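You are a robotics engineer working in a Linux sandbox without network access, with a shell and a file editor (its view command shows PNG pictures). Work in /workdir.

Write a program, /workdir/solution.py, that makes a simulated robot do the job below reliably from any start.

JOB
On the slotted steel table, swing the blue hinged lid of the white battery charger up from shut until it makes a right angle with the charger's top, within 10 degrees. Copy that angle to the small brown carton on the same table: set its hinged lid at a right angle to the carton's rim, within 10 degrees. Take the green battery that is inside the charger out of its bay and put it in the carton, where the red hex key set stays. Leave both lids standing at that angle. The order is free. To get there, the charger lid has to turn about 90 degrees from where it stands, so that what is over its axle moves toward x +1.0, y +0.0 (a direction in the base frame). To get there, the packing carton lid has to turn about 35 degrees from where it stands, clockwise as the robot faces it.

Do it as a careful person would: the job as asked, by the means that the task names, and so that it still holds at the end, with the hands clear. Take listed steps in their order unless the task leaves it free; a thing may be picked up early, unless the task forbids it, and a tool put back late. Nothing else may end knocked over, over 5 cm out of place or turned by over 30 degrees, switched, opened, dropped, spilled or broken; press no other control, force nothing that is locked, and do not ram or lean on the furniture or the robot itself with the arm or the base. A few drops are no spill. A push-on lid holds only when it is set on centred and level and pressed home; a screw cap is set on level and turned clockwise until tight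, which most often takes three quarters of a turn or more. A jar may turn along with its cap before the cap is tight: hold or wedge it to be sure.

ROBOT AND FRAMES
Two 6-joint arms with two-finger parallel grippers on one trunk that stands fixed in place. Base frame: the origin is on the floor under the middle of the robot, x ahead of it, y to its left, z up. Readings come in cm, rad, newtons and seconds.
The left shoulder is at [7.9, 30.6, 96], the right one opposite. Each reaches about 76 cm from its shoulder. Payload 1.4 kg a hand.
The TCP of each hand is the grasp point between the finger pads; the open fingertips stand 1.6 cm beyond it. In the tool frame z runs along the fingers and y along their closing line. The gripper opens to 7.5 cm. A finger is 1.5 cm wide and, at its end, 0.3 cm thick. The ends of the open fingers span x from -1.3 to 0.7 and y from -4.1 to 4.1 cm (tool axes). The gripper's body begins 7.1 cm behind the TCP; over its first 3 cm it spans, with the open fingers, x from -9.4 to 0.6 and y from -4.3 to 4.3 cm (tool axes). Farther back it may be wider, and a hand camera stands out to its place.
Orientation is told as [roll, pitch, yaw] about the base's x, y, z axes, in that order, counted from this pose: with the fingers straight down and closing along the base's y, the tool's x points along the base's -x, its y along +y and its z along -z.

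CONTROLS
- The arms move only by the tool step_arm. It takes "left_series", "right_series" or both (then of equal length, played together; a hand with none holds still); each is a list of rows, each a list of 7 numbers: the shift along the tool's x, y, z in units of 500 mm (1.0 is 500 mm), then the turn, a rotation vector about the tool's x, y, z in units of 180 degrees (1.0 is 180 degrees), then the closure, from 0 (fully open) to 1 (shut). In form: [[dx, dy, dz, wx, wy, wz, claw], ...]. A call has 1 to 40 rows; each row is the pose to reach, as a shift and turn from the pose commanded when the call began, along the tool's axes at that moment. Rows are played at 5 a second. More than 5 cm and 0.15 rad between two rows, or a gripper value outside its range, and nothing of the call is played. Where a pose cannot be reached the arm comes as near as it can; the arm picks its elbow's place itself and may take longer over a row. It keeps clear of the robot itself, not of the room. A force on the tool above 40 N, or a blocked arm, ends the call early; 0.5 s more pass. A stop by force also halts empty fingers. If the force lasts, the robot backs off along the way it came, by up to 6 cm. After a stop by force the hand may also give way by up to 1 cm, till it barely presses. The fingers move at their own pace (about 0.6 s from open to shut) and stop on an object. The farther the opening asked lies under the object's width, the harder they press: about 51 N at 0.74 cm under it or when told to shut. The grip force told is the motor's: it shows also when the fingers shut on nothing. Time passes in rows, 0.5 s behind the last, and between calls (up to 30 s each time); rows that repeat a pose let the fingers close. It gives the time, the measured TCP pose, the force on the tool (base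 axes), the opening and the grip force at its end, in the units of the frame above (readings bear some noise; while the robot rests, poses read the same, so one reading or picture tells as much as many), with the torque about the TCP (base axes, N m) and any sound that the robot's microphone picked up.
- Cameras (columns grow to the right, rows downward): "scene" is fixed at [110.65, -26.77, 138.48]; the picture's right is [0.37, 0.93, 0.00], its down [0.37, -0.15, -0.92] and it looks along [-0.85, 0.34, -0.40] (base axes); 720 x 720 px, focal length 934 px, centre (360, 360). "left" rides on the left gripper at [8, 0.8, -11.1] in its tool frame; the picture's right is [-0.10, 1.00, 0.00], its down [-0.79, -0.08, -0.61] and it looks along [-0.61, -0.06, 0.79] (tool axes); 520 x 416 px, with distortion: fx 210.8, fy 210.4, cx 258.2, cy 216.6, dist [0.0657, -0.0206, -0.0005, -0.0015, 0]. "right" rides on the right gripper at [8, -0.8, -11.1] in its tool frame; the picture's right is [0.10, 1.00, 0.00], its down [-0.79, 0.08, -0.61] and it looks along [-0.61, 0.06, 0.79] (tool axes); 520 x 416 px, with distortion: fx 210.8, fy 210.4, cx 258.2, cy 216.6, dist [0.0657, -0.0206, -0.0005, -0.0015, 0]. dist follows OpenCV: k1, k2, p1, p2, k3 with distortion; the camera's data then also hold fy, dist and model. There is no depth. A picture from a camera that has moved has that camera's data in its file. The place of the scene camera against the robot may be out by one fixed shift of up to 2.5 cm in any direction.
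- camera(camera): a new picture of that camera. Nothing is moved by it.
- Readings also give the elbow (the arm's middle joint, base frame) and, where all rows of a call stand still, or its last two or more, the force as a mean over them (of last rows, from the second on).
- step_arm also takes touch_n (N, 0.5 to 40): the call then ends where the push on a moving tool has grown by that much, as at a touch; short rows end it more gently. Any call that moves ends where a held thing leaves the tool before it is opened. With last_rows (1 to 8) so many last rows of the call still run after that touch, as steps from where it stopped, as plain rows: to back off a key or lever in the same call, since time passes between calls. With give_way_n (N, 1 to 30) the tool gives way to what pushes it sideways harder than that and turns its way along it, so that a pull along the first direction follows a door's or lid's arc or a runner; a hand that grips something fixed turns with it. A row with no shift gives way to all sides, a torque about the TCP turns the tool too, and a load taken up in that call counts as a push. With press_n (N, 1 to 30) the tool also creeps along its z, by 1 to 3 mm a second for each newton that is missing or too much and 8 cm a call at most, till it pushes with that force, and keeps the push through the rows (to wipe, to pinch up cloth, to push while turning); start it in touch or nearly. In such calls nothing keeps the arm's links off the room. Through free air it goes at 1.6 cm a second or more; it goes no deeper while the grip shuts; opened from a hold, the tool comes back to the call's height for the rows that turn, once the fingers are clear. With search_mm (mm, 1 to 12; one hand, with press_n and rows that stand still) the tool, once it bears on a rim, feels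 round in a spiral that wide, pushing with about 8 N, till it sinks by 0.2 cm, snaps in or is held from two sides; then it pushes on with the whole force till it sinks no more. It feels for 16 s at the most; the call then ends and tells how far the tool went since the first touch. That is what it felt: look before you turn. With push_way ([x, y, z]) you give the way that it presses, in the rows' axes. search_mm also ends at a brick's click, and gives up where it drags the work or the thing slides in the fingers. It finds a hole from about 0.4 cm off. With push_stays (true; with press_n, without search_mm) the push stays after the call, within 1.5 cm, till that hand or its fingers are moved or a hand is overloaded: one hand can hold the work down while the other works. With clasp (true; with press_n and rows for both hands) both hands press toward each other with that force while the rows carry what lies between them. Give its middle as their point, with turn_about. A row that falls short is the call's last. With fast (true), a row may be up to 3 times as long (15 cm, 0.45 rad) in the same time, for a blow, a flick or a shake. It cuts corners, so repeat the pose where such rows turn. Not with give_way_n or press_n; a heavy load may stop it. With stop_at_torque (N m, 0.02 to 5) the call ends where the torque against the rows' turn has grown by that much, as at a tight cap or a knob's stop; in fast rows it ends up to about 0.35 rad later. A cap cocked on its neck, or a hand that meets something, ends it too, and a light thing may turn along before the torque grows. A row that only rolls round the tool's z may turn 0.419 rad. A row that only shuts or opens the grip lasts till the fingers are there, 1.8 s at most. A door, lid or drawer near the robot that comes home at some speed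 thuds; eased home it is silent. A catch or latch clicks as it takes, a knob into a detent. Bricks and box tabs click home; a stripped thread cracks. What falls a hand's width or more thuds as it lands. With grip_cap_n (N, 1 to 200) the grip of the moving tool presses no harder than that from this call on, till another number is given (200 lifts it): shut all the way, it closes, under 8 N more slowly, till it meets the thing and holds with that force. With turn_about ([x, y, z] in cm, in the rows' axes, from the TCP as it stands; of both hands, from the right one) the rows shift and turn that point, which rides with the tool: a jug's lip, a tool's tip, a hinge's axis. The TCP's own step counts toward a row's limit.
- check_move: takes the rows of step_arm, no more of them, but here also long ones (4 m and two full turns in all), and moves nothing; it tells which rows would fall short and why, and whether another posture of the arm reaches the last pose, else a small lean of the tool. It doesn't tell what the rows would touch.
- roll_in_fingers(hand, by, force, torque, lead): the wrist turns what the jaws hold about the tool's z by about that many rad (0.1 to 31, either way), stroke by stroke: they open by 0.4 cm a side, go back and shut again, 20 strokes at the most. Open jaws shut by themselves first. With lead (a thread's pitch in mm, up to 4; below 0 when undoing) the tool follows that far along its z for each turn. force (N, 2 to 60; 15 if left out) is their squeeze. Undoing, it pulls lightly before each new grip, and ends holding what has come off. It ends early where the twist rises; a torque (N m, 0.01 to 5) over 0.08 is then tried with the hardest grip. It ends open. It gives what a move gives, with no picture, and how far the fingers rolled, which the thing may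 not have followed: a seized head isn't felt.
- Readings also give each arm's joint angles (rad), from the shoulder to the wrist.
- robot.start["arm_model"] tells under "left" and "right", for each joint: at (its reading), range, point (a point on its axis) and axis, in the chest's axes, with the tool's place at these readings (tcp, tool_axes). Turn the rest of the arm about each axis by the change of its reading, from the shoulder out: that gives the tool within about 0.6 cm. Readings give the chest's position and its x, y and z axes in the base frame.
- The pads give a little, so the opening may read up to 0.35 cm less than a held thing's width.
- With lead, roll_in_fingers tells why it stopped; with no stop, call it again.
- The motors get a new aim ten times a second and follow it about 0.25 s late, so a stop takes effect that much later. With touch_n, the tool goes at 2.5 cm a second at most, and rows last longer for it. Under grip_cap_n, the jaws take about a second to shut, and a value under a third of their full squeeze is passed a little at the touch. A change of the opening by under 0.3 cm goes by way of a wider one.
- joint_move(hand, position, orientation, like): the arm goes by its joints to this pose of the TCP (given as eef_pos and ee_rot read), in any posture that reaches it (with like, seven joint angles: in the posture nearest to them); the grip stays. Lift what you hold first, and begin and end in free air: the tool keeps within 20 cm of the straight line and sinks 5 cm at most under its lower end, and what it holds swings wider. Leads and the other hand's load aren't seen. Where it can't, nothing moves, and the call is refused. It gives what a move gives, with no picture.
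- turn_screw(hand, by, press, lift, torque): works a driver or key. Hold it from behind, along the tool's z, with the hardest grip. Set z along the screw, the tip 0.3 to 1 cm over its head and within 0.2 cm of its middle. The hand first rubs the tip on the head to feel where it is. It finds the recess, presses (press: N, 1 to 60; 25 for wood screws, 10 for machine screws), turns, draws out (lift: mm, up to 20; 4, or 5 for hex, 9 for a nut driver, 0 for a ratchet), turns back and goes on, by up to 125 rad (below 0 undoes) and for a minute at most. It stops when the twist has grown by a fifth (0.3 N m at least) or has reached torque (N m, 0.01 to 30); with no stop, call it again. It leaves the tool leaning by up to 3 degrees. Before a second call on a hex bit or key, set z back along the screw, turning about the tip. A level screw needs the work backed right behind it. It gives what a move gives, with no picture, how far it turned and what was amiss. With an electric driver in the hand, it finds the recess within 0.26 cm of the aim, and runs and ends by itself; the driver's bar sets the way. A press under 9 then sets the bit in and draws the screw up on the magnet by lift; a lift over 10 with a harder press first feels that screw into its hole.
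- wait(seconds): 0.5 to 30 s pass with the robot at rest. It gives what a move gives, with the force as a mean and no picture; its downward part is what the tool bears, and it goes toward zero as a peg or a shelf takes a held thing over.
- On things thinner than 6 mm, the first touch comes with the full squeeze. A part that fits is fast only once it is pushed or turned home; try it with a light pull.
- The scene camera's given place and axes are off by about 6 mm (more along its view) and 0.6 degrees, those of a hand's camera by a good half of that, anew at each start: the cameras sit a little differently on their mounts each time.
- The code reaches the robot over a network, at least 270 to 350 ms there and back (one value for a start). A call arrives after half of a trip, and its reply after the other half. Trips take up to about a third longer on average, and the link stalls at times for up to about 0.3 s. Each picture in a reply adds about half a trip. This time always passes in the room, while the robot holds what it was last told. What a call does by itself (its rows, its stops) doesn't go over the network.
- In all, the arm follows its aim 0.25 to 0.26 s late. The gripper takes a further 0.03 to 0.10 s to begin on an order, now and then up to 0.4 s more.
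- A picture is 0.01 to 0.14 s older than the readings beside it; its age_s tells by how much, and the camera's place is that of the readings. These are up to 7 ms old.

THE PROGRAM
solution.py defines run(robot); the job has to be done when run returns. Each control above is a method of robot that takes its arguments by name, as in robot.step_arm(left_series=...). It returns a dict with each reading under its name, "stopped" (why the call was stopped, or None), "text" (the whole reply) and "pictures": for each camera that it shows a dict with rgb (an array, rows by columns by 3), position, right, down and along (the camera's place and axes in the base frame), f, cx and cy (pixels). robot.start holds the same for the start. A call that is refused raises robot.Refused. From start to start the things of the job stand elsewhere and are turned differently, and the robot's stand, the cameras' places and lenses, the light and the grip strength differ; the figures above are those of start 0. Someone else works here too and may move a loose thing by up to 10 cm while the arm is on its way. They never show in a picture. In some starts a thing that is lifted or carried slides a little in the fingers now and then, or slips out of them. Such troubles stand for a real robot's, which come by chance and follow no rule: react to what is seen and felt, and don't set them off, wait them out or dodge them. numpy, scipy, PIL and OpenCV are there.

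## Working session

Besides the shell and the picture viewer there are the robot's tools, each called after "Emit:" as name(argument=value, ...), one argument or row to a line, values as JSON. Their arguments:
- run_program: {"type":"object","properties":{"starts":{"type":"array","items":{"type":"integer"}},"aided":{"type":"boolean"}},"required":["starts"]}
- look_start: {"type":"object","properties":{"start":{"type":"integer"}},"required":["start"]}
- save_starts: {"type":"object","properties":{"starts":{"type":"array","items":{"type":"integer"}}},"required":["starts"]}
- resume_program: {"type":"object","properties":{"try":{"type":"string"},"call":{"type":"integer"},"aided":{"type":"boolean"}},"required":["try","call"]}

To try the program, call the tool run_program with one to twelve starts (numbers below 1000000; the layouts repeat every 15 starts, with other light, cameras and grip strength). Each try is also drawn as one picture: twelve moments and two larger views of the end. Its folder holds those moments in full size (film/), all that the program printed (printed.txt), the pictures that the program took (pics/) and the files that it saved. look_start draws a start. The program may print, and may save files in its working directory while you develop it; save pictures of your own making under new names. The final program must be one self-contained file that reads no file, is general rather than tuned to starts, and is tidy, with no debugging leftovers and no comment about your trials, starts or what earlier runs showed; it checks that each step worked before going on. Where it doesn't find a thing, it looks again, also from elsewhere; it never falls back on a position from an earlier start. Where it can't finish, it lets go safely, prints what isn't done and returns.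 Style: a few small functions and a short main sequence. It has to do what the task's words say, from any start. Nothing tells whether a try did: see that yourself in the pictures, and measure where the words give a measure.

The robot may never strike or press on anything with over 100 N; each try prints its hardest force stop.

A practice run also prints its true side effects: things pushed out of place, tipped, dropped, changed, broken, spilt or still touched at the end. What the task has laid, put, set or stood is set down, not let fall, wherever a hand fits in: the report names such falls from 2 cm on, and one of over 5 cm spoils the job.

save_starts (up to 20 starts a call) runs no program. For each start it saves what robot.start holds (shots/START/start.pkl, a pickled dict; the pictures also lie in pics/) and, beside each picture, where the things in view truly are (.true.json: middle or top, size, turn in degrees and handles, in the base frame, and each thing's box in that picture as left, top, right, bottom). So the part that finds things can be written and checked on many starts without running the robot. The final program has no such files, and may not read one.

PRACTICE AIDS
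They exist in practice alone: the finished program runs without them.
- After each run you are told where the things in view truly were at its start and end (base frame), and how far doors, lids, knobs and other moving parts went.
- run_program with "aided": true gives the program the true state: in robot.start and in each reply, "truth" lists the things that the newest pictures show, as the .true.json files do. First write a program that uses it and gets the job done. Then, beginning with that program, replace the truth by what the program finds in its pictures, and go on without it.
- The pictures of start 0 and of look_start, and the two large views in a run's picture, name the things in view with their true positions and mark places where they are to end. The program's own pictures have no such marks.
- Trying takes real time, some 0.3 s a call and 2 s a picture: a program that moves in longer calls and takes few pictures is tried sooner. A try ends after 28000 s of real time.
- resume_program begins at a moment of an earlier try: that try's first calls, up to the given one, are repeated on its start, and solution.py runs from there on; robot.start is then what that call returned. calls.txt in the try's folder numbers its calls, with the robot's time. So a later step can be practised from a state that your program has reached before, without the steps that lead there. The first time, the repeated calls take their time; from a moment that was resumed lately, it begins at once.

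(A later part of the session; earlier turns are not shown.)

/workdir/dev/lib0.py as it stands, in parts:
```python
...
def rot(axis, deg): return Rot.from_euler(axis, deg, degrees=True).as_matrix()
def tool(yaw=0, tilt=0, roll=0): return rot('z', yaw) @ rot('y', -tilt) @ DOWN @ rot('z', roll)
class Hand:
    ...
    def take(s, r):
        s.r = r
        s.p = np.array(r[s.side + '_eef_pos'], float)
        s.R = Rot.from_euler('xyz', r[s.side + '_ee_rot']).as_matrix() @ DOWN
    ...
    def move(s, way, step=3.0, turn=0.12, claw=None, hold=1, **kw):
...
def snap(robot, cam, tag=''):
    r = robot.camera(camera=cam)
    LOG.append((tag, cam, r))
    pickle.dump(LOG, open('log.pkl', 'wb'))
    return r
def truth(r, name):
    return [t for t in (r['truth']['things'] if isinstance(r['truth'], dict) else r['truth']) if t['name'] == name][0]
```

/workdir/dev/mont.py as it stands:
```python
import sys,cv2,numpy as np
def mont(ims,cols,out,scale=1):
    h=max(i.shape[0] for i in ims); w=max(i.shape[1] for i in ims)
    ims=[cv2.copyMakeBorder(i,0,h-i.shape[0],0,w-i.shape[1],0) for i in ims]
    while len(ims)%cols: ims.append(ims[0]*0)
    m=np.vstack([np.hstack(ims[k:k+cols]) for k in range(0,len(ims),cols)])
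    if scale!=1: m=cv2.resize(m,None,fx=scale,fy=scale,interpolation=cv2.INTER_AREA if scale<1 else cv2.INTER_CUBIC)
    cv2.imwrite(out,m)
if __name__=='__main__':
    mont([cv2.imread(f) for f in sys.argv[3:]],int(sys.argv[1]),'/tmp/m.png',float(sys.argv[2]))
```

View /tmp/m.png

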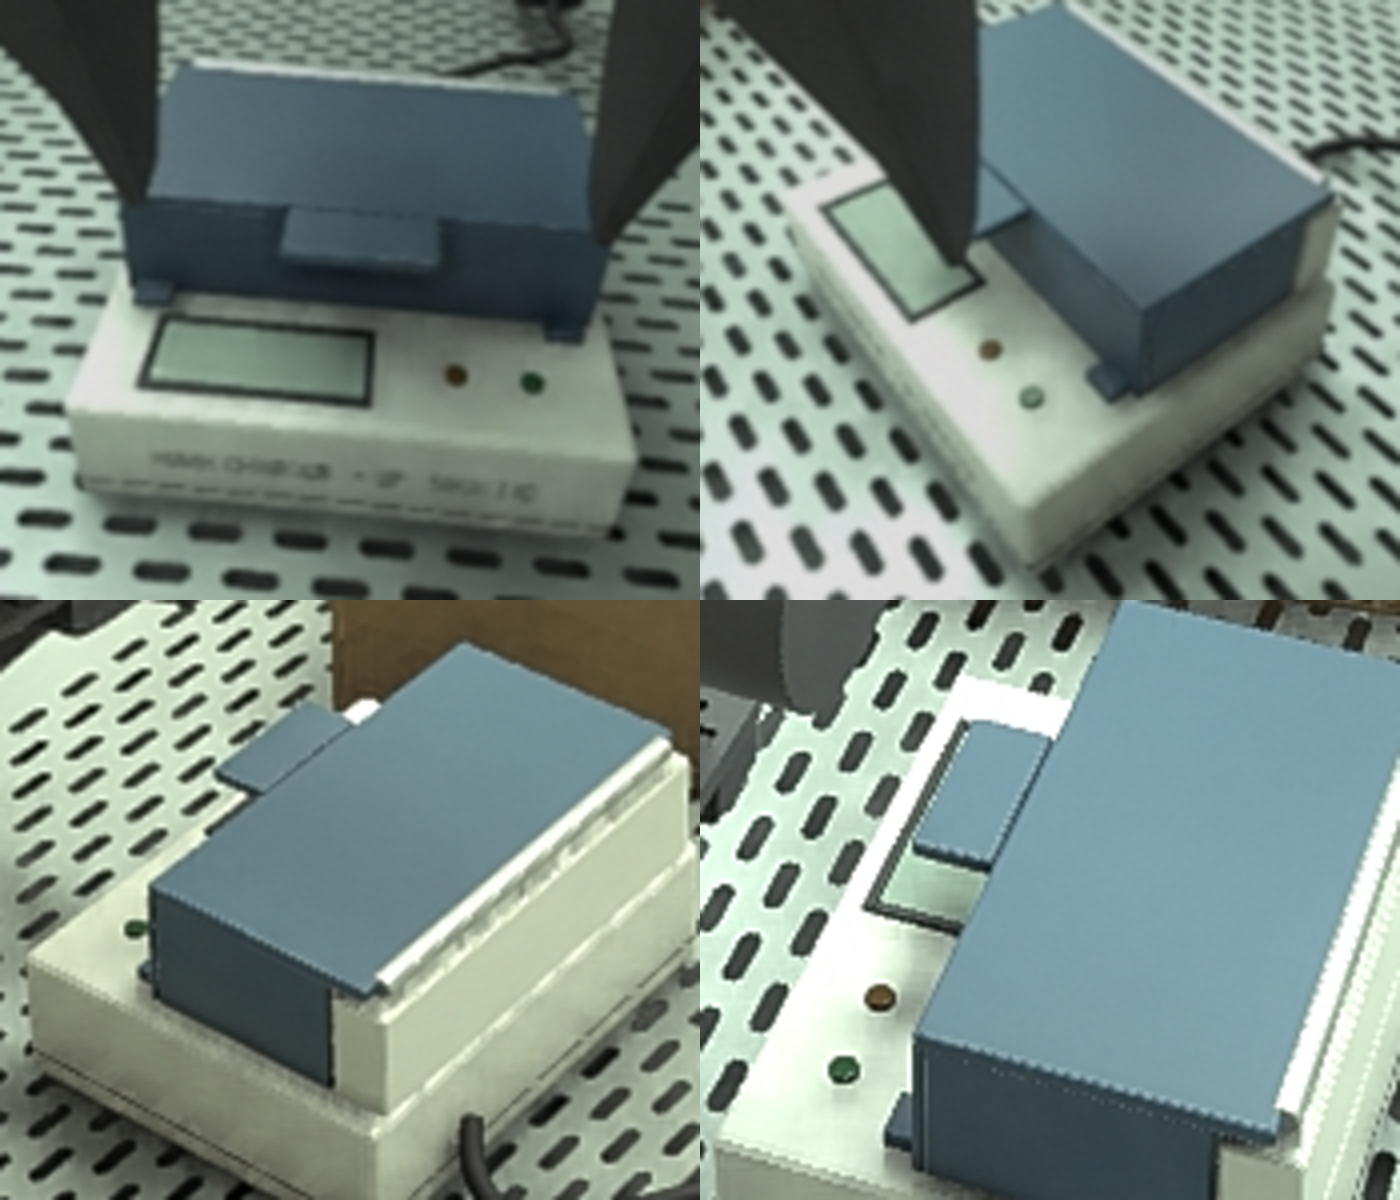

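```bash
cd /workdir/dev && cat > kin.py <<'E'
import numpy as np, pickle
from scipy.spatial.transform import Rotation as Rot
from scipy.optimize import least_squares
from lib0 import *
J=[0,1,3,4,5,6]
class Kin:
    def __init__(s,start,side):
        m=start['arm_model'][side]
        s.at=np.array(m['at'])[J]; s.rng=np.array(m['range'])[J]; s.pt=np.array(m['point'])[J]+start['chest position']; s.ax=np.array(m['axis'])[J]
        s.tcp=np.array(m['tcp'])+start['chest position']; s.R=np.array(m['tool_axes']).T
    def fk(s,q,chain=False):
        R,t=np.eye(3),np.zeros(3); pts=[]
        for a,p,d in zip(s.ax,s.pt,q-s.at):
            pts.append(R@p+t)
            r=cv2.Rodrigues(a*d)[0]; t=t+R@(p-r@p); R=R@r
        if chain: return np.array(pts)
        return R@s.tcp+t,R@s.R
    def ik(s,p,R,q=None):
        def f(q):
            pp,RR=s.fk(q); return np.r_[pp-p,20*cv2.Rodrigues(RR@R.T)[0].ravel()]
        r=least_squares(f,s.at if q is None else q,bounds=(s.rng[:,0],s.rng[:,1]))
        return r.x,np.linalg.norm(r.fun),np.min(np.minimum(r.x-s.rng[:,0],s.rng[:,1]-r.x))
st=pickle.load(open('/workdir/shots/0/start.pkl','rb'))
K={s:Kin(st,s) for s in('left','right')}
if __name__=='__main__':
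    np.set_printoptions(precision=2,suppress=True,linewidth=150)
    for x,y in[(47.6,-22),(57.6,-17),(57.6,-27),(47.6,-17)]:
      for tilt,roll in[(90,90),(90,-90),(75,90),(75,-90),(60,-90)]:
        q,e,m=K['right'].ik(np.array([x,y,91.3]),tool(0,tilt,roll)); print(x,y,tilt,roll,q,round(e,2),round(m,2),K['right'].fk(q,True)[2:5].ravel())
    print('max height by tilt, radial dist')
    for r in (35,40,45,50,55,60,65,70):
        print(r,[ (t,max([z for z in range(88,135,1) if K['right'].ik(np.array([r,-30,z]),tool(0,t))[1]<.05]+[0])) for t in (-10,0,10,20,30)])
E
time python3 kin.py
```

```text
47.6 -22 90 90 [ 0.14  0.47  2.73 -1.54  1.71  1.57] 2.26 0.0 [ 19.91 -28.   119.5   24.25 -27.38  94.66  31.92 -26.28  97.86]
47.6 -22 90 -90 [ 0.47  0.56  2.62 -1.54  2.05 -1.53] 1.56 0.0 [ 20.37 -22.75 118.33  24.79 -20.53  93.6   31.64 -17.08  96.97]
47.6 -22 75 90 [ 0.14  0.3   2.72 -1.19  1.71  1.61] 0.0 0.33 [ 15.82 -28.61 121.19  24.46 -27.4   97.53  32.55 -26.26  99.42]
47.6 -22 75 -90 [ 0.45  0.35  2.61 -1.11  2.01 -1.45] 0.0 0.43 [ 16.   -25.14 120.79  25.16 -20.69  97.71  32.55 -17.11  99.39]
47.6 -22 60 -90 [ 0.43  0.17  2.46 -0.5   1.94 -1.35] 0.0 0.59 [ 11.87 -27.32 122.03  27.51 -20.19 103.57  35.12 -16.72 102.95]
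57.6 -17 90 90 [ 0.24  0.76  2.28 -1.47  1.81  1.57] 0.0 0.06 [ 25.66 -25.16 115.09  33.79 -23.17  91.29  40.97 -21.41  95.25]
57.6 -17 90 -90 [ 0.46  0.81  2.14 -1.38  2.03 -1.57] 0.0 0.16 [ 24.91 -20.58 114.21  34.35 -15.89  91.29  40.97 -12.6   95.25]
57.6 -17 75 90 [ 0.24  0.54  2.26 -0.96  1.8   1.63] 0.0 0.43 [ 21.15 -26.33 118.65  34.6  -23.08  97.56  42.55 -21.16  99.41]
57.6 -17 75 -90 [ 0.46  0.61  2.12 -0.86  2.01 -1.44] 0.0 0.61 [ 21.33 -22.49 117.69  35.17 -15.72  97.71  42.55 -12.1   99.39]
57.6 -17 60 -90 [ 0.44  0.51  1.96 -0.33  1.95 -1.34] 0.0 0.72 [ 19.49 -23.68 119.05  37.54 -15.24 103.58  45.12 -11.7  102.95]
57.6 -27 90 90 [-0.04  0.75  2.33 -1.5   1.53  1.57] 0.0 0.03 [ 25.97 -30.8  115.34  33.58 -31.11  91.29  40.97 -31.4   95.25]
57.6 -27 90 -90 [ 0.21  0.76  2.29 -1.48  1.78 -1.57] 0.0 0.05 [ 25.74 -25.82 115.16  33.73 -24.13  91.29  40.97 -22.6   95.25]
57.6 -27 75 90 [-0.04  0.52  2.31 -0.99  1.53  1.56] 0.0 0.5 [ 21.09 -30.59 118.93  34.4  -31.12  97.51  42.55 -31.45  99.42]
57.6 -27 75 -90 [ 0.2   0.53  2.27 -0.97  1.77 -1.52] 0.0 0.54 [ 21.13 -26.84 118.72  34.55 -24.05  97.55  42.55 -22.39  99.42]
57.6 -27 60 -90 [ 0.2   0.42  2.12 -0.44  1.74 -1.47] 0.0 0.59 [ 18.47 -27.51 120.14  36.94 -23.84 103.36  45.16 -22.21 103.02]
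47.6 -17 90 90 [ 0.33  0.51  2.69 -1.54  1.91  1.59] 1.95 0.0 [ 20.12 -25.09 119.02  24.46 -23.58  94.21  31.75 -21.05  97.48]
47.6 -17 90 -90 [ 0.61  0.64  2.52 -1.54  2.19 -1.54] 0.9 0.0 [ 20.52 -19.81 117.21  25.14 -16.57  92.63  31.34 -12.22  96.22]
47.6 -17 75 90 [ 0.32  0.33  2.67 -1.15  1.88  1.66] 0.0 0.38 [ 15.9  -26.66 121.02  24.79 -23.67  97.61  32.55 -21.06  99.41]
47.6 -17 75 -90 [ 0.6   0.4   2.5  -1.02  2.15 -1.4 ] 0.0 0.51 [ 16.18 -23.06 120.31  25.72 -16.56  97.88  32.54 -11.92  99.36]
47.6 -17 60 -90 [ 0.57  0.24  2.35 -0.43  2.06 -1.26] 0.0 0.7 [ 13.03 -25.49 121.63  28.05 -15.89 103.79  35.08 -11.4  102.88]
max height by tilt, radial dist
35 [(-10, 98), (0, 102), (10, 107), (20, 111), (30, 116)]
40 [(-10, 95), (0, 100), (10, 105), (20, 110), (30, 115)]
45 [(-10, 90), (0, 97), (10, 103), (20, 109), (30, 114)]
50 [(-10, 0), (0, 92), (10, 99), (20, 105), (30, 111)]
55 [(-10, 0), (0, 0), (10, 92), (20, 100), (30, 107)]
60 [(-10, 0), (0, 0), (10, 0), (20, 91), (30, 100)]
65 [(-10, 0), (0, 0), (10, 0), (20, 0), (30, 90)]
70 [(-10, 0), (0, 0), (10, 0), (20, 0), (30, 0)]
real	1m10.860s
user	1m8.583s
sys	0m0.291s
```

```bash
cd /workdir/dev && cat > e2.py <<'E'
def run(robot):
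    R = Hand(robot, 'right')
    lid = truth(robot.start, 'charger lid'); pv = np.array(lid['pivot'])
    def pose(phi, rad, under, tilt):
        T = tool(0, tilt, 90)
        tip = pv + rot('y', phi) @ [-rad, 0, -under]
        return tip - 1.6 * T[:, 2], T
    R.move([(R.p + [0, 0, 9], tool(0, 20)), (pv + [-16, -3, 7], tool(0, 50, 45))])
    snap(robot, 'right')
    R.move([pose(0, 12, -1, 75)], claw=1); snap(robot, 'right')
    R.move([pose(0, 10, 1.4, 75)], step=1); snap(robot, 'right'); snap(robot, 'scene')
    R.move([pose(0, 7.2, 1.4, 75)], step=.5); snap(robot, 'right'); snap(robot, 'scene')
    for a, b in ((0, 20), (20, 45), (45, 70), (70, 88)):
        R.move([pose(f, 7.2, 0.6, 75 - f / 90 * 25) for f in np.linspace(a, b, 6)], step=.6)
        r = snap(robot, 'right'); snap(robot, 'scene'); print(truth(r, 'charger lid')['now'], truth(r, 'battery charger')['centre'])
    R.move([pose(88, 8.5, 4, 50), pose(88, 10, 10, 50)], step=1.5)
    r = snap(robot, 'right'); snap(robot, 'scene'); print(truth(r, 'charger lid')['now'])
    R.move([(pv + [-9, 0, 6], tool(0, 30))], claw=0); r = snap(robot, 'right')
    R.move([(pv + [-7, 0, 2], tool(0, 35))], claw=0); r = snap(robot, 'right')
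    print([t for t in r['truth'] if 'batt' in t['name'] or 'lid' in t['name']])
    snap(robot, 'scene')
E
cat lib0.py e2.py > ../solution.py
```

```text
(no output)
```

Emit:
run_program(
  starts=[5],
  aided=true,
)

```text
start 5: the program ran to its end; ended at 39 s after 30 calls; force stops 0; side effects: charger lid is still touched; picture: runs/003_start5/film.png
truly, at the start (base frame, cm): charger lid middle [56.0, -27.0, 91.2], turned to 0.1 degrees (shut 0.0, open 105.0); packing carton lid middle [59.0, -0.7, 97.6], turned to 125.0 degrees (shut 0.0, open 125.0); packing carton middle [48.8, -5.8, 88.0], turned -63.0 degrees; battery charger middle [55.2, -27.0, 88.2], turned -90.0 degrees; battery charger cord middle [67.9, -30.9, 86.5]; hex key set middle [47.2, -2.7, 86.7], turned -153.0 degrees; alkaline battery middle [69.3, 10.8, 87.9], turned -140.0 degrees; alkaline battery middle [69.3, 5.1, 87.9], turned -115.0 degrees; battery tray middle [74.5, 8.0, 85.8], turned -88.0 degrees; limit switch roller lever middle [79.3, 46.6, 87.6], turned to -0.0 degrees (shut 0.0, open 9.0); rechargeable battery middle [74.5, 4.9, 87.9], turned -65.0 degrees; battery test button middle [48.5, 73.5, 87.6], slid to -0.0 (shut 0.0, open 0.3); tester contact slider middle [52.3, 72.8, 89.0], slid to 3.0 (shut 0.0, open 3.0); alkaline battery middle [79.7, 10.4, 87.9], turned -40.0 degrees
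truly, at the end (base frame, cm): charger lid middle [56.7, -27.0, 94.0], turned to 41.0 degrees (shut 0.0, open 105.0); packing carton lid middle [59.0, -0.7, 97.6], turned to 125.0 degrees (shut 0.0, open 125.0); rechargeable battery middle [56.0, -24.0, 88.7], turned -90.0 degrees; packing carton middle [48.8, -5.8, 88.0], turned -63.0 degrees; battery charger middle [55.3, -27.0, 88.3], turned -90.0 degrees; battery charger cord middle [67.9, -30.9, 86.5]; hex key set middle [47.2, -2.7, 86.7], turned -153.0 degrees; alkaline battery middle [69.3, 10.8, 87.9], turned -140.0 degrees; alkaline battery middle [69.3, 5.1, 87.9], turned -115.0 degrees; blackened torch bulb middle [86.5, -10.0, 86.9], turned -90.0 degrees; rechargeable battery middle [74.5, 4.9, 87.9], turned -65.0 degrees; bulb rack middle [86.5, -8.0, 85.8], turned -90.0 degrees; torch bulb middle [86.5, -6.0, 86.9], turned -90.0 degrees; battery tray middle [74.5, 8.0, 85.8], turned -88.0 degrees; zinc carbon battery middle [79.7, 4.7, 87.9], turned -15.0 degrees; limit switch roller lever middle [79.3, 46.6, 87.6], turned to -0.0 degrees (shut 0.0, open 9.0)
truly, parts that move: charger lid turns from 0 (shut) to 105 (open) degrees: 0.1 at the start, 0.1 to 54.9 on the way, 41 at the end; packing carton lid turns from 0 (shut) to 125 (open) degrees: 125 at the start, 125 to 125 on the way, 125 at the end; limit switch roller lever turns from 0 (shut) to 9 (open) degrees: -0 at the start, -0 to -0 on the way, -0 at the end; battery test button slides from 0 (shut) to 3 (open) mm: -0 at the start, -0 to -0 on the way, -0 at the end; tester contact slider slides from 0 (shut) to 30 (open) mm: 30 at the start, 30 to 30 on the way, 30 at the end
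.05 -27.06  92.5 ] err [-0.48 -0.06 -1.66] [ 0.   2.5 -0.2] F [-1.0, 0.6, -3.1] open 0.0 stop None []
7.7 [55.2, -27.0, 88.2]
right t 19.6 at [ 53.32 -26.93  97.62] err [0.25 0.07 0.51] [ 0.1 -1.1 -0.1] F [-0.4, -0.3, -3.3] open 0.0 stop None []
48.3 [55.3, -27.0, 88.2]
right t 23.9 at [ 55.79 -26.96 100.52] err [0.14 0.04 1.35] [-0. -2. -0.] F [-3.7, -0.1, -2.1] open 0.0 stop None []
54.9 [55.3, -27.0, 88.2]
right t 27.5 at [ 57.91 -26.96  99.99] err [-0.    0.04  0.1 ] [-0.  -0.2 -0. ] F [-4.4, 0.2, -1.8] open 0.0 stop None []
54.9 [55.3, -27.0, 88.2]
right t 31.0 at [ 48.91 -27.07 102.45] err [ 0.48 -0.07  0.08] [-0.2  0.2  0.2] F [2.9, 1.3, 1.2] open 0.0 stop None []
54.9
right t 36.0 at [ 50.62 -27.    97.61] err [-0.38  0.   -0.09] [ 0.6  0.1 -0.2] F [-3.6, -1.0, -0.5] open 7.48 stop None []
right t 37.9 at [ 51.95 -26.87  93.78] err [-1.05  0.13  0.08] [-0.2  2.2  0.5] F [-3.9, -0.9, 0.8] open 7.48 stop None []
[{'name': 'charger lid', 'centre': [56.7, -27.0, 94.0], 'handles': [[54.6, -27.0, 96.7]], 'moves': 'turns', 'axis': [0.0, 1.0, 0.0], 'pivot': [60.1, -27.0, 91.7], 'now': 41.0, 'shut_open': [0.0, 105.0]}, {'name': 'packing carton lid', 'centre': [59.0, -0.7, 97.6], 'handles': [[62.7, 1.1, 103.3]], 'moves': 'turns', 'axis': [-0.45, 0.89, 0.0], 'pivot': [55.1, -2.7, 91.1], 'now': 125.0, 'shut_open': [0.0, 125.0]}, {'name': 'rechargeable battery', 'centre': [56.0, -24.0, 88.7], 'size': [2.6, 2.6, 5.0], 'yaw': -90.0, 'tilt': 1, 'foot_top_z': [86.2, 91.3]}, {'name': 'battery charger', 'centre': [55.3, -27.0, 88.3], 'size': [13.0, 10.5, 6.4], 'yaw': -90.0, 'tilt': 1, 'foot_top_z': [85.0, 91.5]}, {'name': 'battery charger cord', 'centre': [67.9, -30.9, 86.5], 'corners': [[74.9, -35.0, 88.1], [66.6, -27.0, 85.4], [60.6, -30.0, 86.7], [74.9, -35.0, 88.1]], 'top_z': 88.1},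 {'name': 'alkaline battery', 'centre': [69.3, 10.8, 87.9], 'size': [2.6, 2.6, 5.0], 'yaw': -140.0, 'tilt': 0, 'foot_top_z': [85.4, 90.4]}, {'name': 'alkaline battery', 'centre': [69.3, 5.1, 87.9], 'size': [2.6, 2.6, 5.0], 'yaw': -115.0, 'tilt': 0, 'foot_top_z': [85.4, 90.4]}, {'name': 'rechargeable battery', 'centre': [74.5, 4.9, 87.9], 'size': [2.6, 2.6, 5.0], 'yaw': -65.0, 'tilt': 0, 'foot_top_z': [85.4, 90.4]}, {'name': 'battery tray', 'centre': [74.5, 8.0, 85.8], 'size': [11.5, 16.0, 1.6], 'yaw': -88.0, 'tilt': 0, 'foot_top_z': [85.0, 86.6]}, {'name': 'zinc carbon battery', 'centre': [79.7, 4.7, 87.9], 'size': [2.6, 2.6, 5.0], 'yaw': -15.0, 'tilt': 0, 'foot_top_z': [85.4, 90.4]}]
```

```bash
cd /workdir; cut -c1-200 runs/003_start5/printed.txt | head -9; python3 dev/mont.py 4 0.85 $(ls runs/003_start5/pics/*right.png | tail -n 11)
```

```text
right t 3.1 at [ 43.96 -29.88  98.67] err [-0.04  0.12 -0.03] [-0.1  0.3  0.5] F [1.4, 0.8, 1.8] open 7.51 stop None []
right t 6.2 at [ 46.55 -27.23  93.32] err [ 0.1  -0.23  0.21] [-0.1 -0.5 -0.2] F [-0.1, -2.0, 2.6] open 0.0 stop None []
right t 8.5 at [ 48.14 -26.99  90.26] err [-0.31  0.01 -0.45] [ 0.   0.5 -0.2] F [-1.8, -1.6, 2.4] open 0.0 stop None []
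right t 11.8 at [ 51.28 -27.05  91.08] err [ 0.03 -0.05  0.37] [ 0.1 -0.3 -0.1] F [-3.1, -0.3, 2.1] open 0.0 stop None []
right t 15.0 at [ 51.05 -27.06  92.5 ] err [-0.48 -0.06 -1.66] [ 0.   2.5 -0.2] F [-1.0, 0.6, -3.1] open 0.0 stop None []
7.7 [55.2, -27.0, 88.2]
right t 19.6 at [ 53.32 -26.93  97.62] err [0.25 0.07 0.51] [ 0.1 -1.1 -0.1] F [-0.4, -0.3, -3.3] open 0.0 stop None []
48.3 [55.3, -27.0, 88.2]
right t 23.9 at [ 55.79 -26.96 100.52] err [0.14 0.04 1.35] [-0. -2. -0.] F [-3.7, -0.1, -2.1] open 0.0 stop None []
```

View /tmp/m.png

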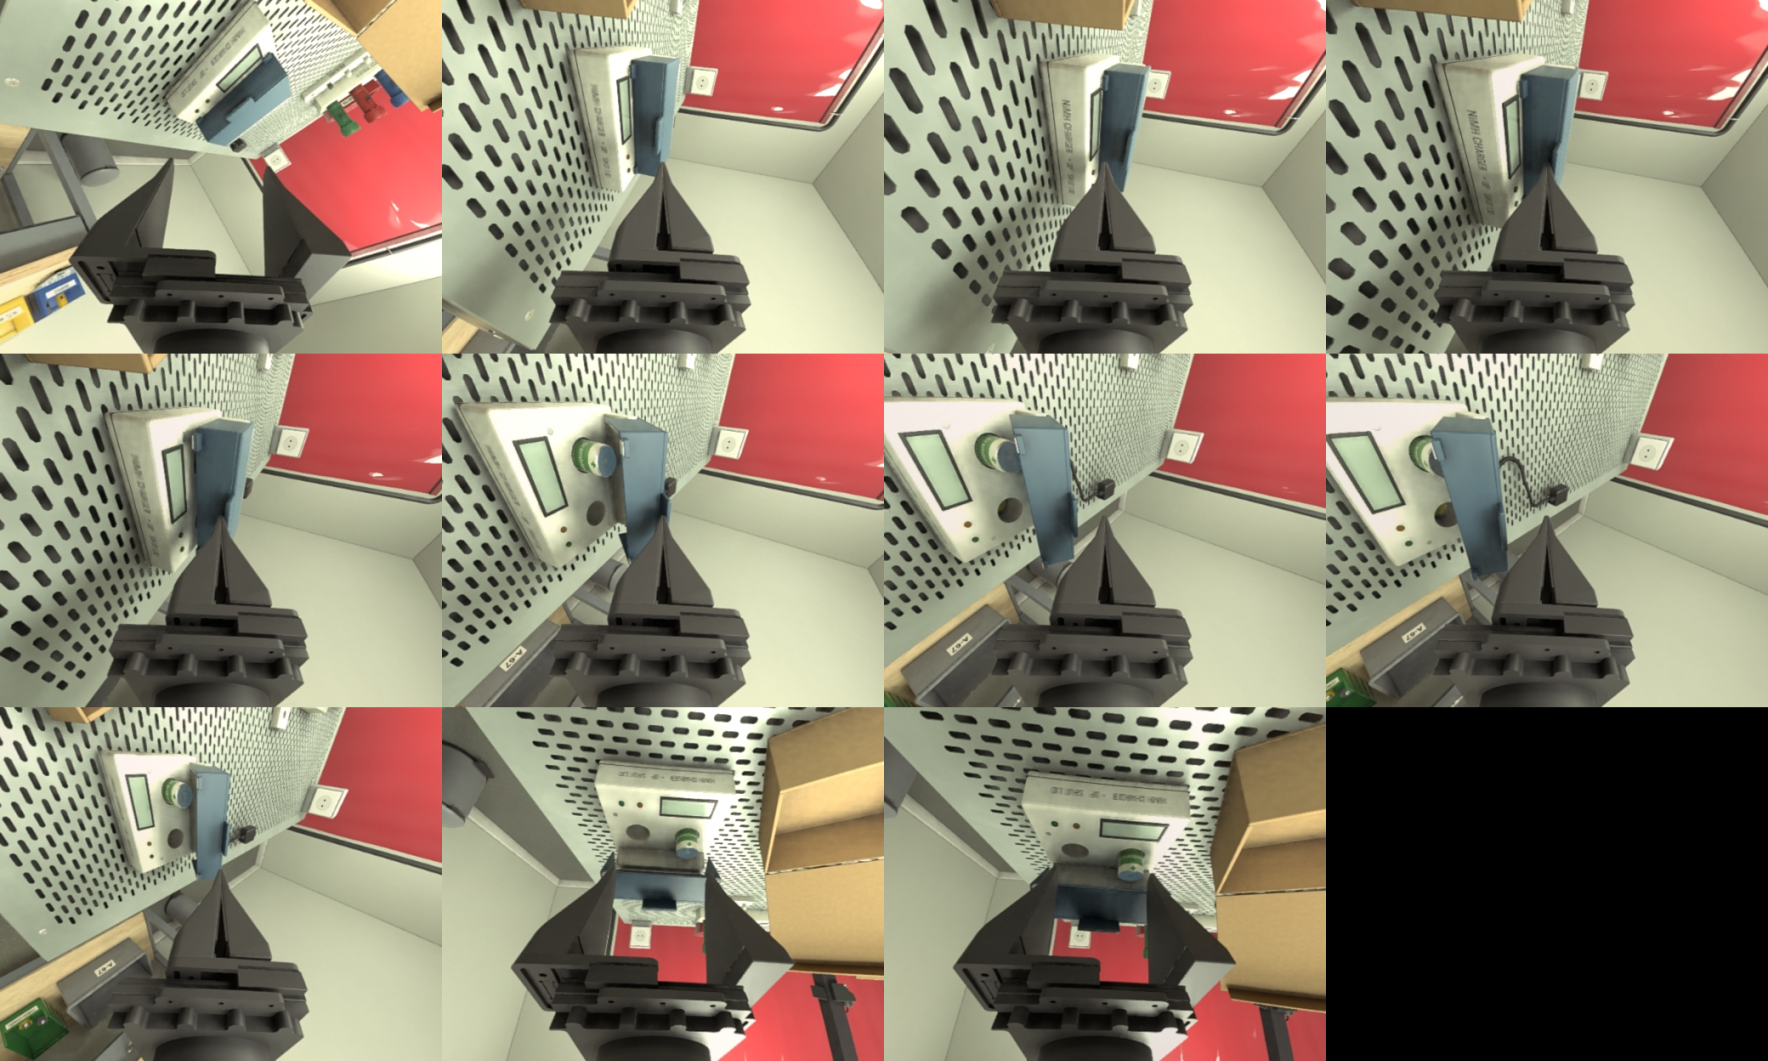

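```bash
cd /workdir/dev && python3 - <<'E'
from kin import *
np.set_printoptions(precision=3,suppress=True,linewidth=150)
for s in range(0,15,5):
  st=pickle.load(open(f'/workdir/shots/{s}/start.pkl','rb'))
  for side in('left','right'):
    k=Kin(st,side); q=np.zeros(6); q[4]=np.pi/2
    p,R=k.fk(q); print(side,p,R.ravel()); print(k.fk(q,True).ravel())
E
cat > lib1.py <<'E'
class Arm(Hand):
    """tracks the commanded pose"""
    def __init__(s, robot, side):
        super().__init__(robot, side); s.cp, s.cR = s.p.copy(), s.R.copy(); s.log = []
    def go(s, way, quiet=False, step=3.0, turn=0.12, claw=None, hold=1, **kw):
        if claw is not None: s.claw = claw
        mp, mR = s.p, s.R
        s.p, s.R = s.cp, s.cR
        rows = s.rows(way, step, turn); rows += [rows[-1]] * hold
        r = s.robot.step_arm(**{s.side + '_series': rows}, **kw)
        s.take(r); s.cp, s.cR = np.array(way[-1][0], float), way[-1][1]
        s.log.append((s.cp, s.cR, {k: v for k, v in r.items() if k not in ('pictures', 'truth')}))
        pickle.dump(s.log, open(s.side + '.pkl', 'wb'))
        if not quiet or 'reach' in r['text'] or r['stopped']:
            print(s.side, 't', r['t'], 'at', s.p, 'err', np.round(s.p - s.cp, 2), np.round(np.degrees(Rot.from_matrix(s.R @ s.cR.T).as_rotvec()), 1),
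              'F', r[s.side + '_ft_force'], 'open', r[s.side + '_opening'], 'stop', r['stopped'], 'reach' in r['text'])
        return r
E
cat > e3.py <<'E'
def run(robot):
    R = Arm(robot, 'right'); L = Arm(robot, 'left')
    rng = np.random.default_rng(0)
    pv = np.array(truth(robot.start, 'charger lid')['pivot'])
    R.go([(R.p + [0, 0, 9], tool(0, 20))])
    for base, ang in (([-13, 0, 6], (0, 25, 0)), ([-12, 0, 3], (10, 50, 0)), ([-14, 0, 4], (0, 70, 90)), ([-12, -3, 10], (30, 40, 0))):
        p0, T0 = pv + base, tool(*ang)
        R.go([(p0, T0)], True); snap(robot, 'right', str(len(R.log) - 1))
        for k in range(8):
            R.go([(p0 + rng.normal(size=3) * 1.5 * [.5, 1, .7], Rot.from_rotvec(rng.normal(size=3) * .1).as_matrix() @ T0)], True)
            R.go([(p0, T0)], True, step=1, turn=.05)
            if k < 4: snap(robot, 'right', str(len(R.log) - 1))
        for d in [.3] * 6 + [-.3] * 8:
            p0 = p0 + [0, 0, d]
            R.go([(p0, T0)], True)
    snap(robot, 'scene')
    R.go([(np.array([35, -30, 100]), tool(0, 20))])
    lid = truth(robot.start, 'packing carton lid'); box = truth(robot.start, 'packing carton')
    yaw = box['yaw']; F = rot('z', yaw); hp = np.array(lid['pivot'])
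    def pose(phi, along, off=0, rad=10):
        a = np.radians(phi)
        return hp + F @ [along, -rad * np.cos(a) + off, rad * np.sin(a)], tool(yaw, 55)
    L.go([(L.p + [0, 0, 9], tool(0, 20))])
    L.go([pose(125, -19)]); snap(robot, 'left'); snap(robot, 'scene')
    L.go([pose(125, -10)], step=1); snap(robot, 'left'); snap(robot, 'scene')
    for phi in (110, 100, 90, 80):
        L.go([pose(phi, -10, -3.6)], step=.5); r = snap(robot, 'left'); snap(robot, 'scene'); print(phi, truth(r, 'packing carton lid')['now'], truth(r, 'packing carton')['centre'], truth(r, 'packing carton')['yaw'])
        L.go([pose(phi, -10, 0)], step=.5); r = snap(robot, 'left'); print(phi, truth(r, 'packing carton lid')['now'])
    L.go([pose(80, -19)]); 
    for k in range(2):
        robot.wait(seconds=10); r = snap(robot, 'scene'); print(truth(r, 'packing carton lid')['now'])
E
cat lib0.py lib1.py e3.py > ../solution.py
```

```text
left [  6.395  30.01  170.938] [ 1. -0. -0.  0.  1. -0.  0.  0.  1.]
[  6.     30.01   91.92    8.003  30.01   96.01    8.     30.005 122.409   2.     30.01  146.903  -1.953  30.017 154.301   1.996  30.012 157.833]
right [  6.392 -29.987 170.937] [ 1. -0.  0.  0.  1. -0. -0.  0.  1.]
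[  6.    -29.99   91.92    8.    -29.99   96.01    7.995 -29.991 122.409   2.    -29.99  146.911  -1.959 -29.99  154.303   1.99  -29.987 157.831]
left [  6.412  30.011 170.921] [ 1. -0.  0.  0.  1.  0. -0. -0.  1.]
[  6.01   30.01   91.91    8.01   30.011  96.      8.015  30.009 122.399   2.014  30.002 146.891  -1.938  30.005 154.29    2.011  30.011 157.821]
right [  6.399 -29.993 170.933] [ 1.  0.  0. -0.  1. -0. -0.  0.  1.]
[  6.01  -29.99   91.91    8.01  -29.992  96.      8.008 -29.986 122.395   2.    -29.981 146.899  -1.946 -29.985 154.295   2.001 -29.985 157.829]
left [  6.393  29.978 170.94 ] [ 1.  0. -0. -0.  1. -0.  0.  0.  1.]
[  6.     29.98   91.92    8.     29.98   96.01    8.001  29.982 122.409   2.     29.978 146.905  -1.954  29.979 154.308   1.998  29.985 157.835]
right [  6.404 -30.021 170.943] [ 1. -0.  0.  0.  1.  0. -0. -0.  1.]
[  6.    -30.02   91.92    8.    -30.022  96.01    8.002 -30.023 122.414   2.004 -30.014 146.908  -1.947 -30.018 154.313   1.998 -30.02  157.838]
```

Emit:
run_program(
  starts=[14],
  aided=true,
)

```text
start 14: the program ran to its end; ended at 268 s after 179 calls; force stops 0; side effects: none; picture: runs/004_start14/film.png
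truly, at the start (base frame, cm): charger lid middle [61.0, -27.0, 91.2], turned to 0.1 degrees (shut 0.0, open 105.0); packing carton lid middle [56.3, 17.5, 97.6], turned to 125.0 degrees (shut 0.0, open 125.0); packing carton middle [51.4, 7.2, 88.0], turned -26.0 degrees; battery charger middle [60.2, -27.0, 88.2], turned -90.0 degrees; hex key set middle [48.0, 8.8, 86.7], turned -114.0 degrees; battery charger cord middle [72.9, -30.9, 86.5]; alkaline battery middle [74.3, 10.8, 87.9], turned -140.0 degrees; alkaline battery middle [74.3, 5.1, 87.9], turned -115.0 degrees; battery charger plug middle [82.9, -35.0, 87.1], turned -90.0 degrees
truly, at the end (base frame, cm): charger lid middle [61.0, -27.0, 91.2], turned to 0.1 degrees (shut 0.0, open 105.0); packing carton lid middle [53.9, 12.5, 98.8], turned to 81.9 degrees (shut 0.0, open 125.0); packing carton middle [51.4, 7.2, 88.0], turned -26.0 degrees; hex key set middle [48.1, 8.8, 86.7], turned -114.0 degrees; battery charger middle [60.2, -27.0, 88.2], turned -90.0 degrees; battery charger cord middle [72.9, -30.9, 86.5]; alkaline battery middle [74.3, 10.8, 87.9], turned -140.0 degrees; alkaline battery middle [74.3, 5.1, 87.9], turned -115.0 degrees
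truly, parts that move: charger lid turns from 0 (shut) to 105 (open) degrees: 0.1 at the start, 0.1 to 0.1 on the way, 0.1 at the end; packing carton lid turns from 0 (shut) to 125 (open) degrees: 125 at the start, 81.9 to 125 on the way, 81.9 at the end; limit switch roller lever turns from 0 (shut) to 9 (open) degrees: -0 at the start, -0 to -0 on the way, -0 at the end
right t 1.6 at [ 39.71 -29.64  97.01] err [ 0.    0.06 -0.31] [0.3 0.6 0.1] F [7.5, -0.5, 3.1] open 7.5 stop None False
right t 202.5 at [ 35.31 -30.06 100.01] err [ 0.31 -0.06  0.01] [ 0.2 -0.3 -0. ] F [2.5, -1.0, 1.1] open 7.5 stop None False
left t 204.2 at [39.97 30.02 97.24] err [ 0.05  0.03 -0.34] [ 0.1  0.7 -0.1] F [4.5, -0.4, 1.4] open 7.5 stop None False
left t 206.7 at [39.84 26.96 99.15] err [ 0.   -0.02 -0.14] [0.  0.4 0.2] F [-0.8, 0.7, -0.9] open 7.5 stop None False
left t 210.9 at [47.54 23.08 99.11] err [-0.39  0.04 -0.18] [ 0.1  0.4 -0.3] F [-3.3, 0.9, -1.6] open 7.5 stop None False
left t 215.7 at [ 45.64  17.8  100.52] err [0.31 0.08 0.02] [ 0.2 -0.3 -0.3] F [3.6, 0.0, 1.7] open 7.5 stop None False
110 106.9 [51.4, 7.2, 88.0] -26.0
left t 219.5 at [ 46.79  20.9  100.52] err [-0.12 -0.06  0.02] [ 0.1 -0.3  0.3] F [-3.3, -1.2, -2.2] open 7.5 stop None False
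110 106.9
left t 223.4 at [ 44.85  16.26 100.97] err [0.25 0.05 0.02] [ 0.2 -0.2 -0.3] F [4.4, -0.3, 0.3] open 7.5 stop None False
100 99.7 [51.4, 7.2, 88.0] -26.0
left t 227.2 at [ 45.99  19.43 100.85] err [-0.18 -0.01 -0.1 ] [ 0.1 -0.2  0.2] F [-2.9, -0.7, -1.0] open 7.5 stop None False
100 99.7
left t 231.0 at [ 44.    14.63 100.91] err [ 0.17 -0.02 -0.19] [ 0.3  0.3 -0.3] F [2.5, 0.0, 0.5] open 7.5 stop None False
90 92.3 [51.4, 7.2, 88.0] -26.0
left t 234.9 at [ 45.28  17.77 101.02] err [-0.13 -0.11 -0.08] [ 0.1 -0.2  0.2] F [-3.3, -1.2, -1.3] open 7.5 stop None False
90 92.3
left t 238.8 at [ 43.17  13.16 100.77] err [ 0.1   0.07 -0.18] [ 0.5  0.4 -0.2] F [3.2, -0.2, 2.1] open 7.5 stop None False
80 82.0 [51.4, 7.2, 88.0] -26.0
left t 242.6 at [ 44.42  16.31 100.76] err [-0.23 -0.01 -0.19] [0.2 0.2 0.2] F [-3.0, -0.4, -0.7] open 7.5 stop None False
80 81.9
left t 244.9 at [ 36.82  20.08 101.16] err [ 0.26 -0.19  0.21] [ 0.  -0.5  0.2] F [3.8, -1.7, 1.3] open 7.5 stop None False
81.9
81.9
```

```bash
cd /workdir/dev; python3 - <<'E'
from kin import *
np.set_printoptions(precision=2,suppress=True,linewidth=170)
st=pickle.load(open(f'/workdir/shots/14/start.pkl','rb')); k=Kin(st,'right')
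L=pickle.load(open('../runs/004_start14/right.pkl','rb'))
q=None
for i,(cp,cR,r) in enumerate(L):
    qm=np.array(r['right_joint angles'])[J]
    if not(32<=i<63 or 63<=i<70 or 80<i<94): continue
    qc,e,m=k.ik(cp,cR,qm)
    p,R=k.fk(qm)
    P=k.fk(qm,True); Jm=np.zeros((6,6))
    for j in range(6):
        d=np.zeros(6); d[j]=1e-4; p2,R2=k.fk(qm+d); Jm[:3,j]=(p2-p)/1e-2; Jm[3:,j]=cv2.Rodrigues(R2@R.T)[0].ravel()/1e-4
    tau=Jm.T@np.r_[r['right_ft_force'],r['right_torque']]
    print(i,np.array(r['right_eef_pos'])-cp,np.degrees(qc-qm),tau)
E
python3 mont.py 3 0.72 ../runs/004_start14/pics/{158,174}_left.png ../runs/004_start14/pics/161_left.png $(ls ../runs/004_start14/pics/*scene.png | sed -n '3p;4p;7p') 2>&1 | tail -1; ls ../runs/004_start14/pics/ | grep -v right | grep png | tr '\n' ' '
```

```text
32 [ 0.1   0.16 -0.37] [-0.19 -0.92  0.66 -0.5  -0.13 -0.25] [ 0.45 -0.04 -1.46 -0.97 -0.1   0.09]
33 [ 0.02 -0.09  0.32] [ 0.21  0.56 -0.44  0.54  0.28 -0.09] [ 0.01 -0.1   0.58  0.44 -0.04  0.09]
34 [ 0.03  0.11 -0.48] [-0.3  -0.69  0.14 -0.16 -0.35  0.21] [ 0.13  0.33 -0.21 -0.26  0.01 -0.05]
35 [ 0.08 -0.05 -0.45] [ 0.17 -0.85  0.42 -0.25  0.29  0.25] [-0.29  0.16 -0.79 -0.48  0.12 -0.11]
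36 [-0.21  0.11  0.11] [-0.13  0.63 -0.77  0.42 -0.24 -0.36] [ 0.41  0.6   1.68  1.   -0.15  0.12]
37 [-0.14  0.3  -0.3 ] [-0.22 -0.21 -0.27 -0.04  0.3  -0.13] [ 0.42  0.45  1.    0.59 -0.17  0.06]
38 [ 0.08 -0.13  0.57] [-0.02  0.51  0.26 -0.16 -0.41  0.33] [ 0.33 -0.31 -0.56 -0.31 -0.08 -0.01]
39 [-0.13  0.01  0.25] [ 0.05  0.64 -0.47  0.32  0.02 -0.23] [-0.32  0.35  1.34  0.87  0.09  0.04]
40 [ 0.03  0.04 -0.41] [-0.19 -0.8   0.55 -0.56 -0.41  0.44] [ 0.31 -0.25 -1.47 -0.97 -0.04 -0.02]
41 [-0.29  0.2  -0.95] [-0.21 -0.78 -0.38 -0.28  0.09 -0.29] [ 0.2   0.97  0.75  0.28 -0.07  0.07]
42 [0.15 0.03 0.56] [-0.13  0.4   0.37  0.02 -0.13  0.33] [-0.11  0.24  0.49  0.26  0.07 -0.05]
43 [ 0.03 -0.02  0.35] [ 0.09  0.33  0.15 -0.    0.23  0.32] [ 0.19 -0.47 -0.6  -0.25 -0.08 -0.02]
44 [-0.05  0.01  0.03] [-0.02  0.29 -0.54  0.65 -0.24 -0.36] [-0.09  0.32  0.95  0.57  0.02  0.09]
45 [-0.05  0.03 -0.64] [-0.15 -0.74 -0.18  0.18 -0.37 -0.19] [ 0.33  0.73  0.5   0.16 -0.01  0.04]
46 [-0.13 -0.05  0.1 ] [ 0.1   0.51 -0.66  0.42  0.28  0.44] [-0.21  0.71  1.85  1.07  0.03  0.01]
47 [-0.08  0.06  0.07] [ 0.05  0.48 -0.71  0.66  0.22 -0.25] [-0.12  0.26  1.6   1.05 -0.02  0.07]
48 [ 0.2   0.06 -0.26] [-0.13 -0.8   0.55 -0.16 -0.01  0.33] [-0.1  -0.37 -1.68 -1.05  0.07 -0.01]
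49 [ 0.11  0.08 -0.66] [-0.13 -1.01 -0.09  0.51 -0.01  0.21] [ 0.21  0.46  0.16 -0.02 -0.03 -0.02]
50 [-0.07  0.08 -0.9 ] [-0.13 -0.93 -0.5   0.55 -0.01  0.33] [ 0.23  0.7   0.42  0.07 -0.04 -0.03]
51 [ 0.01  0.04 -0.86] [-0.13 -0.89 -0.45  0.65 -0.01  0.33] [ 0.36  0.99  0.5   0.03 -0.08  0.02]
52 [-0.09  0.05 -0.98] [-0.13 -0.91 -0.65  0.69 -0.01  0.33] [ 0.02  1.23  0.67  0.12  0.07 -0.02]
53 [-0.04  0.06 -0.97] [-0.13 -0.97 -0.51  0.67 -0.01  0.21] [ 0.28  1.14  1.    0.35 -0.06  0.  ]
54 [-0.06  0.05 -0.88] [-0.13 -0.86 -0.6   0.65 -0.01  0.21] [ 0.07  0.91  0.76  0.23  0.02 -0.01]
55 [-0.05  0.05 -0.59] [-0.13 -0.69 -0.11  0.1  -0.01  0.21] [ 0.41  0.15 -0.31 -0.26 -0.11  0.02]
56 [ 0.09  0.05 -0.22] [-0.13 -0.51  0.27 -0.12 -0.01  0.21] [ 0.29  0.21 -0.25 -0.2  -0.08 -0.  ]
57 [0.13 0.06 0.04] [-0.13 -0.32  0.46 -0.15 -0.01  0.21] [ 0.21 -0.66 -0.97 -0.5  -0.07 -0.02]
58 [ 0.05  0.03 -0.02] [-0.13 -0.13  0.13 -0.14 -0.01  0.21] [ 0.18 -0.58 -0.89 -0.44 -0.04 -0.01]
59 [0.1  0.06 0.25] [-0.13  0.08  0.37 -0.23 -0.01  0.21] [ 0.19 -0.53 -0.74 -0.32 -0.05  0.01]
60 [0.06 0.09 0.31] [-0.13  0.23  0.26 -0.16 -0.01  0.21] [-0.06 -0.51 -0.88 -0.45  0.05 -0.03]
61 [0.08 0.06 0.53] [-0.13  0.45  0.31 -0.14 -0.01  0.21] [ 0.35 -0.41 -0.39 -0.14 -0.12  0.04]
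62 [0.12 0.04 0.57] [-0.13  0.44  0.35 -0.12 -0.01  0.21] [ 0.05 -1.05 -1.02 -0.41 -0.04 -0.01]
63 [ 0.16 -0.09 -0.21] [ 0.28 -0.53  0.64 -0.5   0.55  0.49] [-0.55  0.23 -0.64 -0.13  0.29  0.  ]
64 [-0.1   0.06  0.32] [-0.09  0.46 -0.53  0.86 -0.39 -0.42] [ 0.35 -0.15  0.43  0.1  -0.18 -0.02]
65 [ 0.09 -0.1  -0.4 ] [ 0.23 -0.58  0.41 -0.61  0.26  0.26] [-0.26  0.14 -0.45 -0.1   0.17 -0.04]
66 [ 0.16  0.08 -0.23] [-0.11 -0.66  0.23  0.1  -0.19 -0.36] [ 0.22  0.08 -0.55 -0.11  0.01  0.06]
67 [-0.16 -0.03 -0.38] [ 0.11 -0.18 -0.4   0.08 -0.02  0.15] [-0.39  0.56  0.81  0.34  0.11 -0.13]
68 [ 0.16 -0.27 -0.52] [ 0.26 -0.83  0.56 -0.7  -0.28  0.05] [-0.67  0.43 -0.45  0.02  0.39 -0.04]
69 [-0.26  0.04  0.07] [-0.    0.51 -0.68  0.42  0.15 -0.02] [ 0.89 -0.55  0.98  0.16 -0.53 -0.  ]
81 [-0.12  0.18 -0.43] [-0.12 -0.53 -0.43  0.46  0.15 -0.02] [ 0.33  0.7   0.79  0.4  -0.12 -0.03]
82 [-0.14  0.21 -0.63] [-0.17 -0.71 -0.43  0.42  0.15 -0.02] [-0.26  1.22  0.87  0.52  0.18 -0.12]
83 [-0.18  0.19 -0.59] [-0.17 -0.6  -0.5   0.43  0.15 -0.02] [ 0.03  0.74  0.78  0.38  0.01 -0.05]
84 [-0.21  0.15 -0.59] [-0.12 -0.42 -0.52  0.27  0.15 -0.02] [ 0.08  1.33  1.19  0.65  0.04 -0.13]
85 [-0.22  0.18 -0.63] [-0.17 -0.51 -0.61  0.33  0.09 -0.02] [ 0.56  1.93  2.04  1.04 -0.15 -0.2 ]
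86 [-0.19  0.17 -0.33] [-0.12 -0.02 -0.29 -0.31  0.15 -0.02] [ 0.07 -0.11  0.32  0.08 -0.1  -0.  ]
87 [-0.12  0.18  0.13] [-0.17  0.43  0.01 -0.6   0.09 -0.02] [ 0.51 -0.98 -0.17 -0.24 -0.33  0.07]
88 [0.   0.14 0.31] [-0.12  0.49  0.2  -0.67  0.15 -0.02] [ 0.16 -1.07 -0.94 -0.51 -0.14  0.12]
89 [0.08 0.15 0.54] [-0.12  0.68  0.49 -0.74  0.15 -0.02] [-0.19 -0.93 -0.91 -0.47 -0.01  0.14]
90 [0.07 0.18 0.42] [-0.17  0.47  0.48 -0.7   0.09 -0.02] [ 0.26 -0.82 -1.13 -0.53 -0.1   0.09]
91 [0.06 0.13 0.4 ] [-0.12  0.51  0.35 -0.61  0.09 -0.02] [ 0.13 -0.73 -0.7  -0.37 -0.09  0.12]
92 [0.05 0.15 0.43] [-0.12  0.5   0.27 -0.46  0.09 -0.02] [ 0.32 -0.88 -0.94 -0.47 -0.19  0.08]
93 [0.   0.13 0.47] [-0.12  0.73  0.23 -0.66  0.15 -0.02] [ 0.2  -0.69 -0.81 -0.38 -0.09  0.09]
AttributeError: 'NoneType' object has no attribute 'shape'
000_left.png 000_scene.png 174_scene.png 178_left.png 179_scene.png 181_left.png 182_scene.png 184_left.png 185_scene.png 187_left.png 189_left.png 190_scene.png 192_left.png 194_left.png 195_scene.png 197_left.png 199_left.png 200_scene.png 202_left.png 206_scene.png 208_scene.png 
```

```bash
cd /workdir; python3 - <<'E'
import cv2,pickle,sys
sys.path.insert(0,'dev')
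from mont import mont
def crop(f,x,y,w,h,s,flip=False):
    im=cv2.imread(f)[y:y+h,x:x+w]
    im=cv2.resize(im,None,fx=s,fy=s,interpolation=cv2.INTER_CUBIC)
    return im[::-1,::-1] if flip else im
p='runs/004_start14/pics/'
mont([crop(p+'178_left.png',0,0,520,416,1.1),crop(p+'181_left.png',0,0,520,416,1.1),crop(p+'194_left.png',0,0,520,416,1.1),
 crop(p+'179_scene.png',340,230,380,304,1.5),crop(p+'182_scene.png',340,230,380,304,1.5),crop(p+'208_scene.png',340,300,380,304,1.5)],3,'/tmp/m.png')
E
```

```text
(no output)
```

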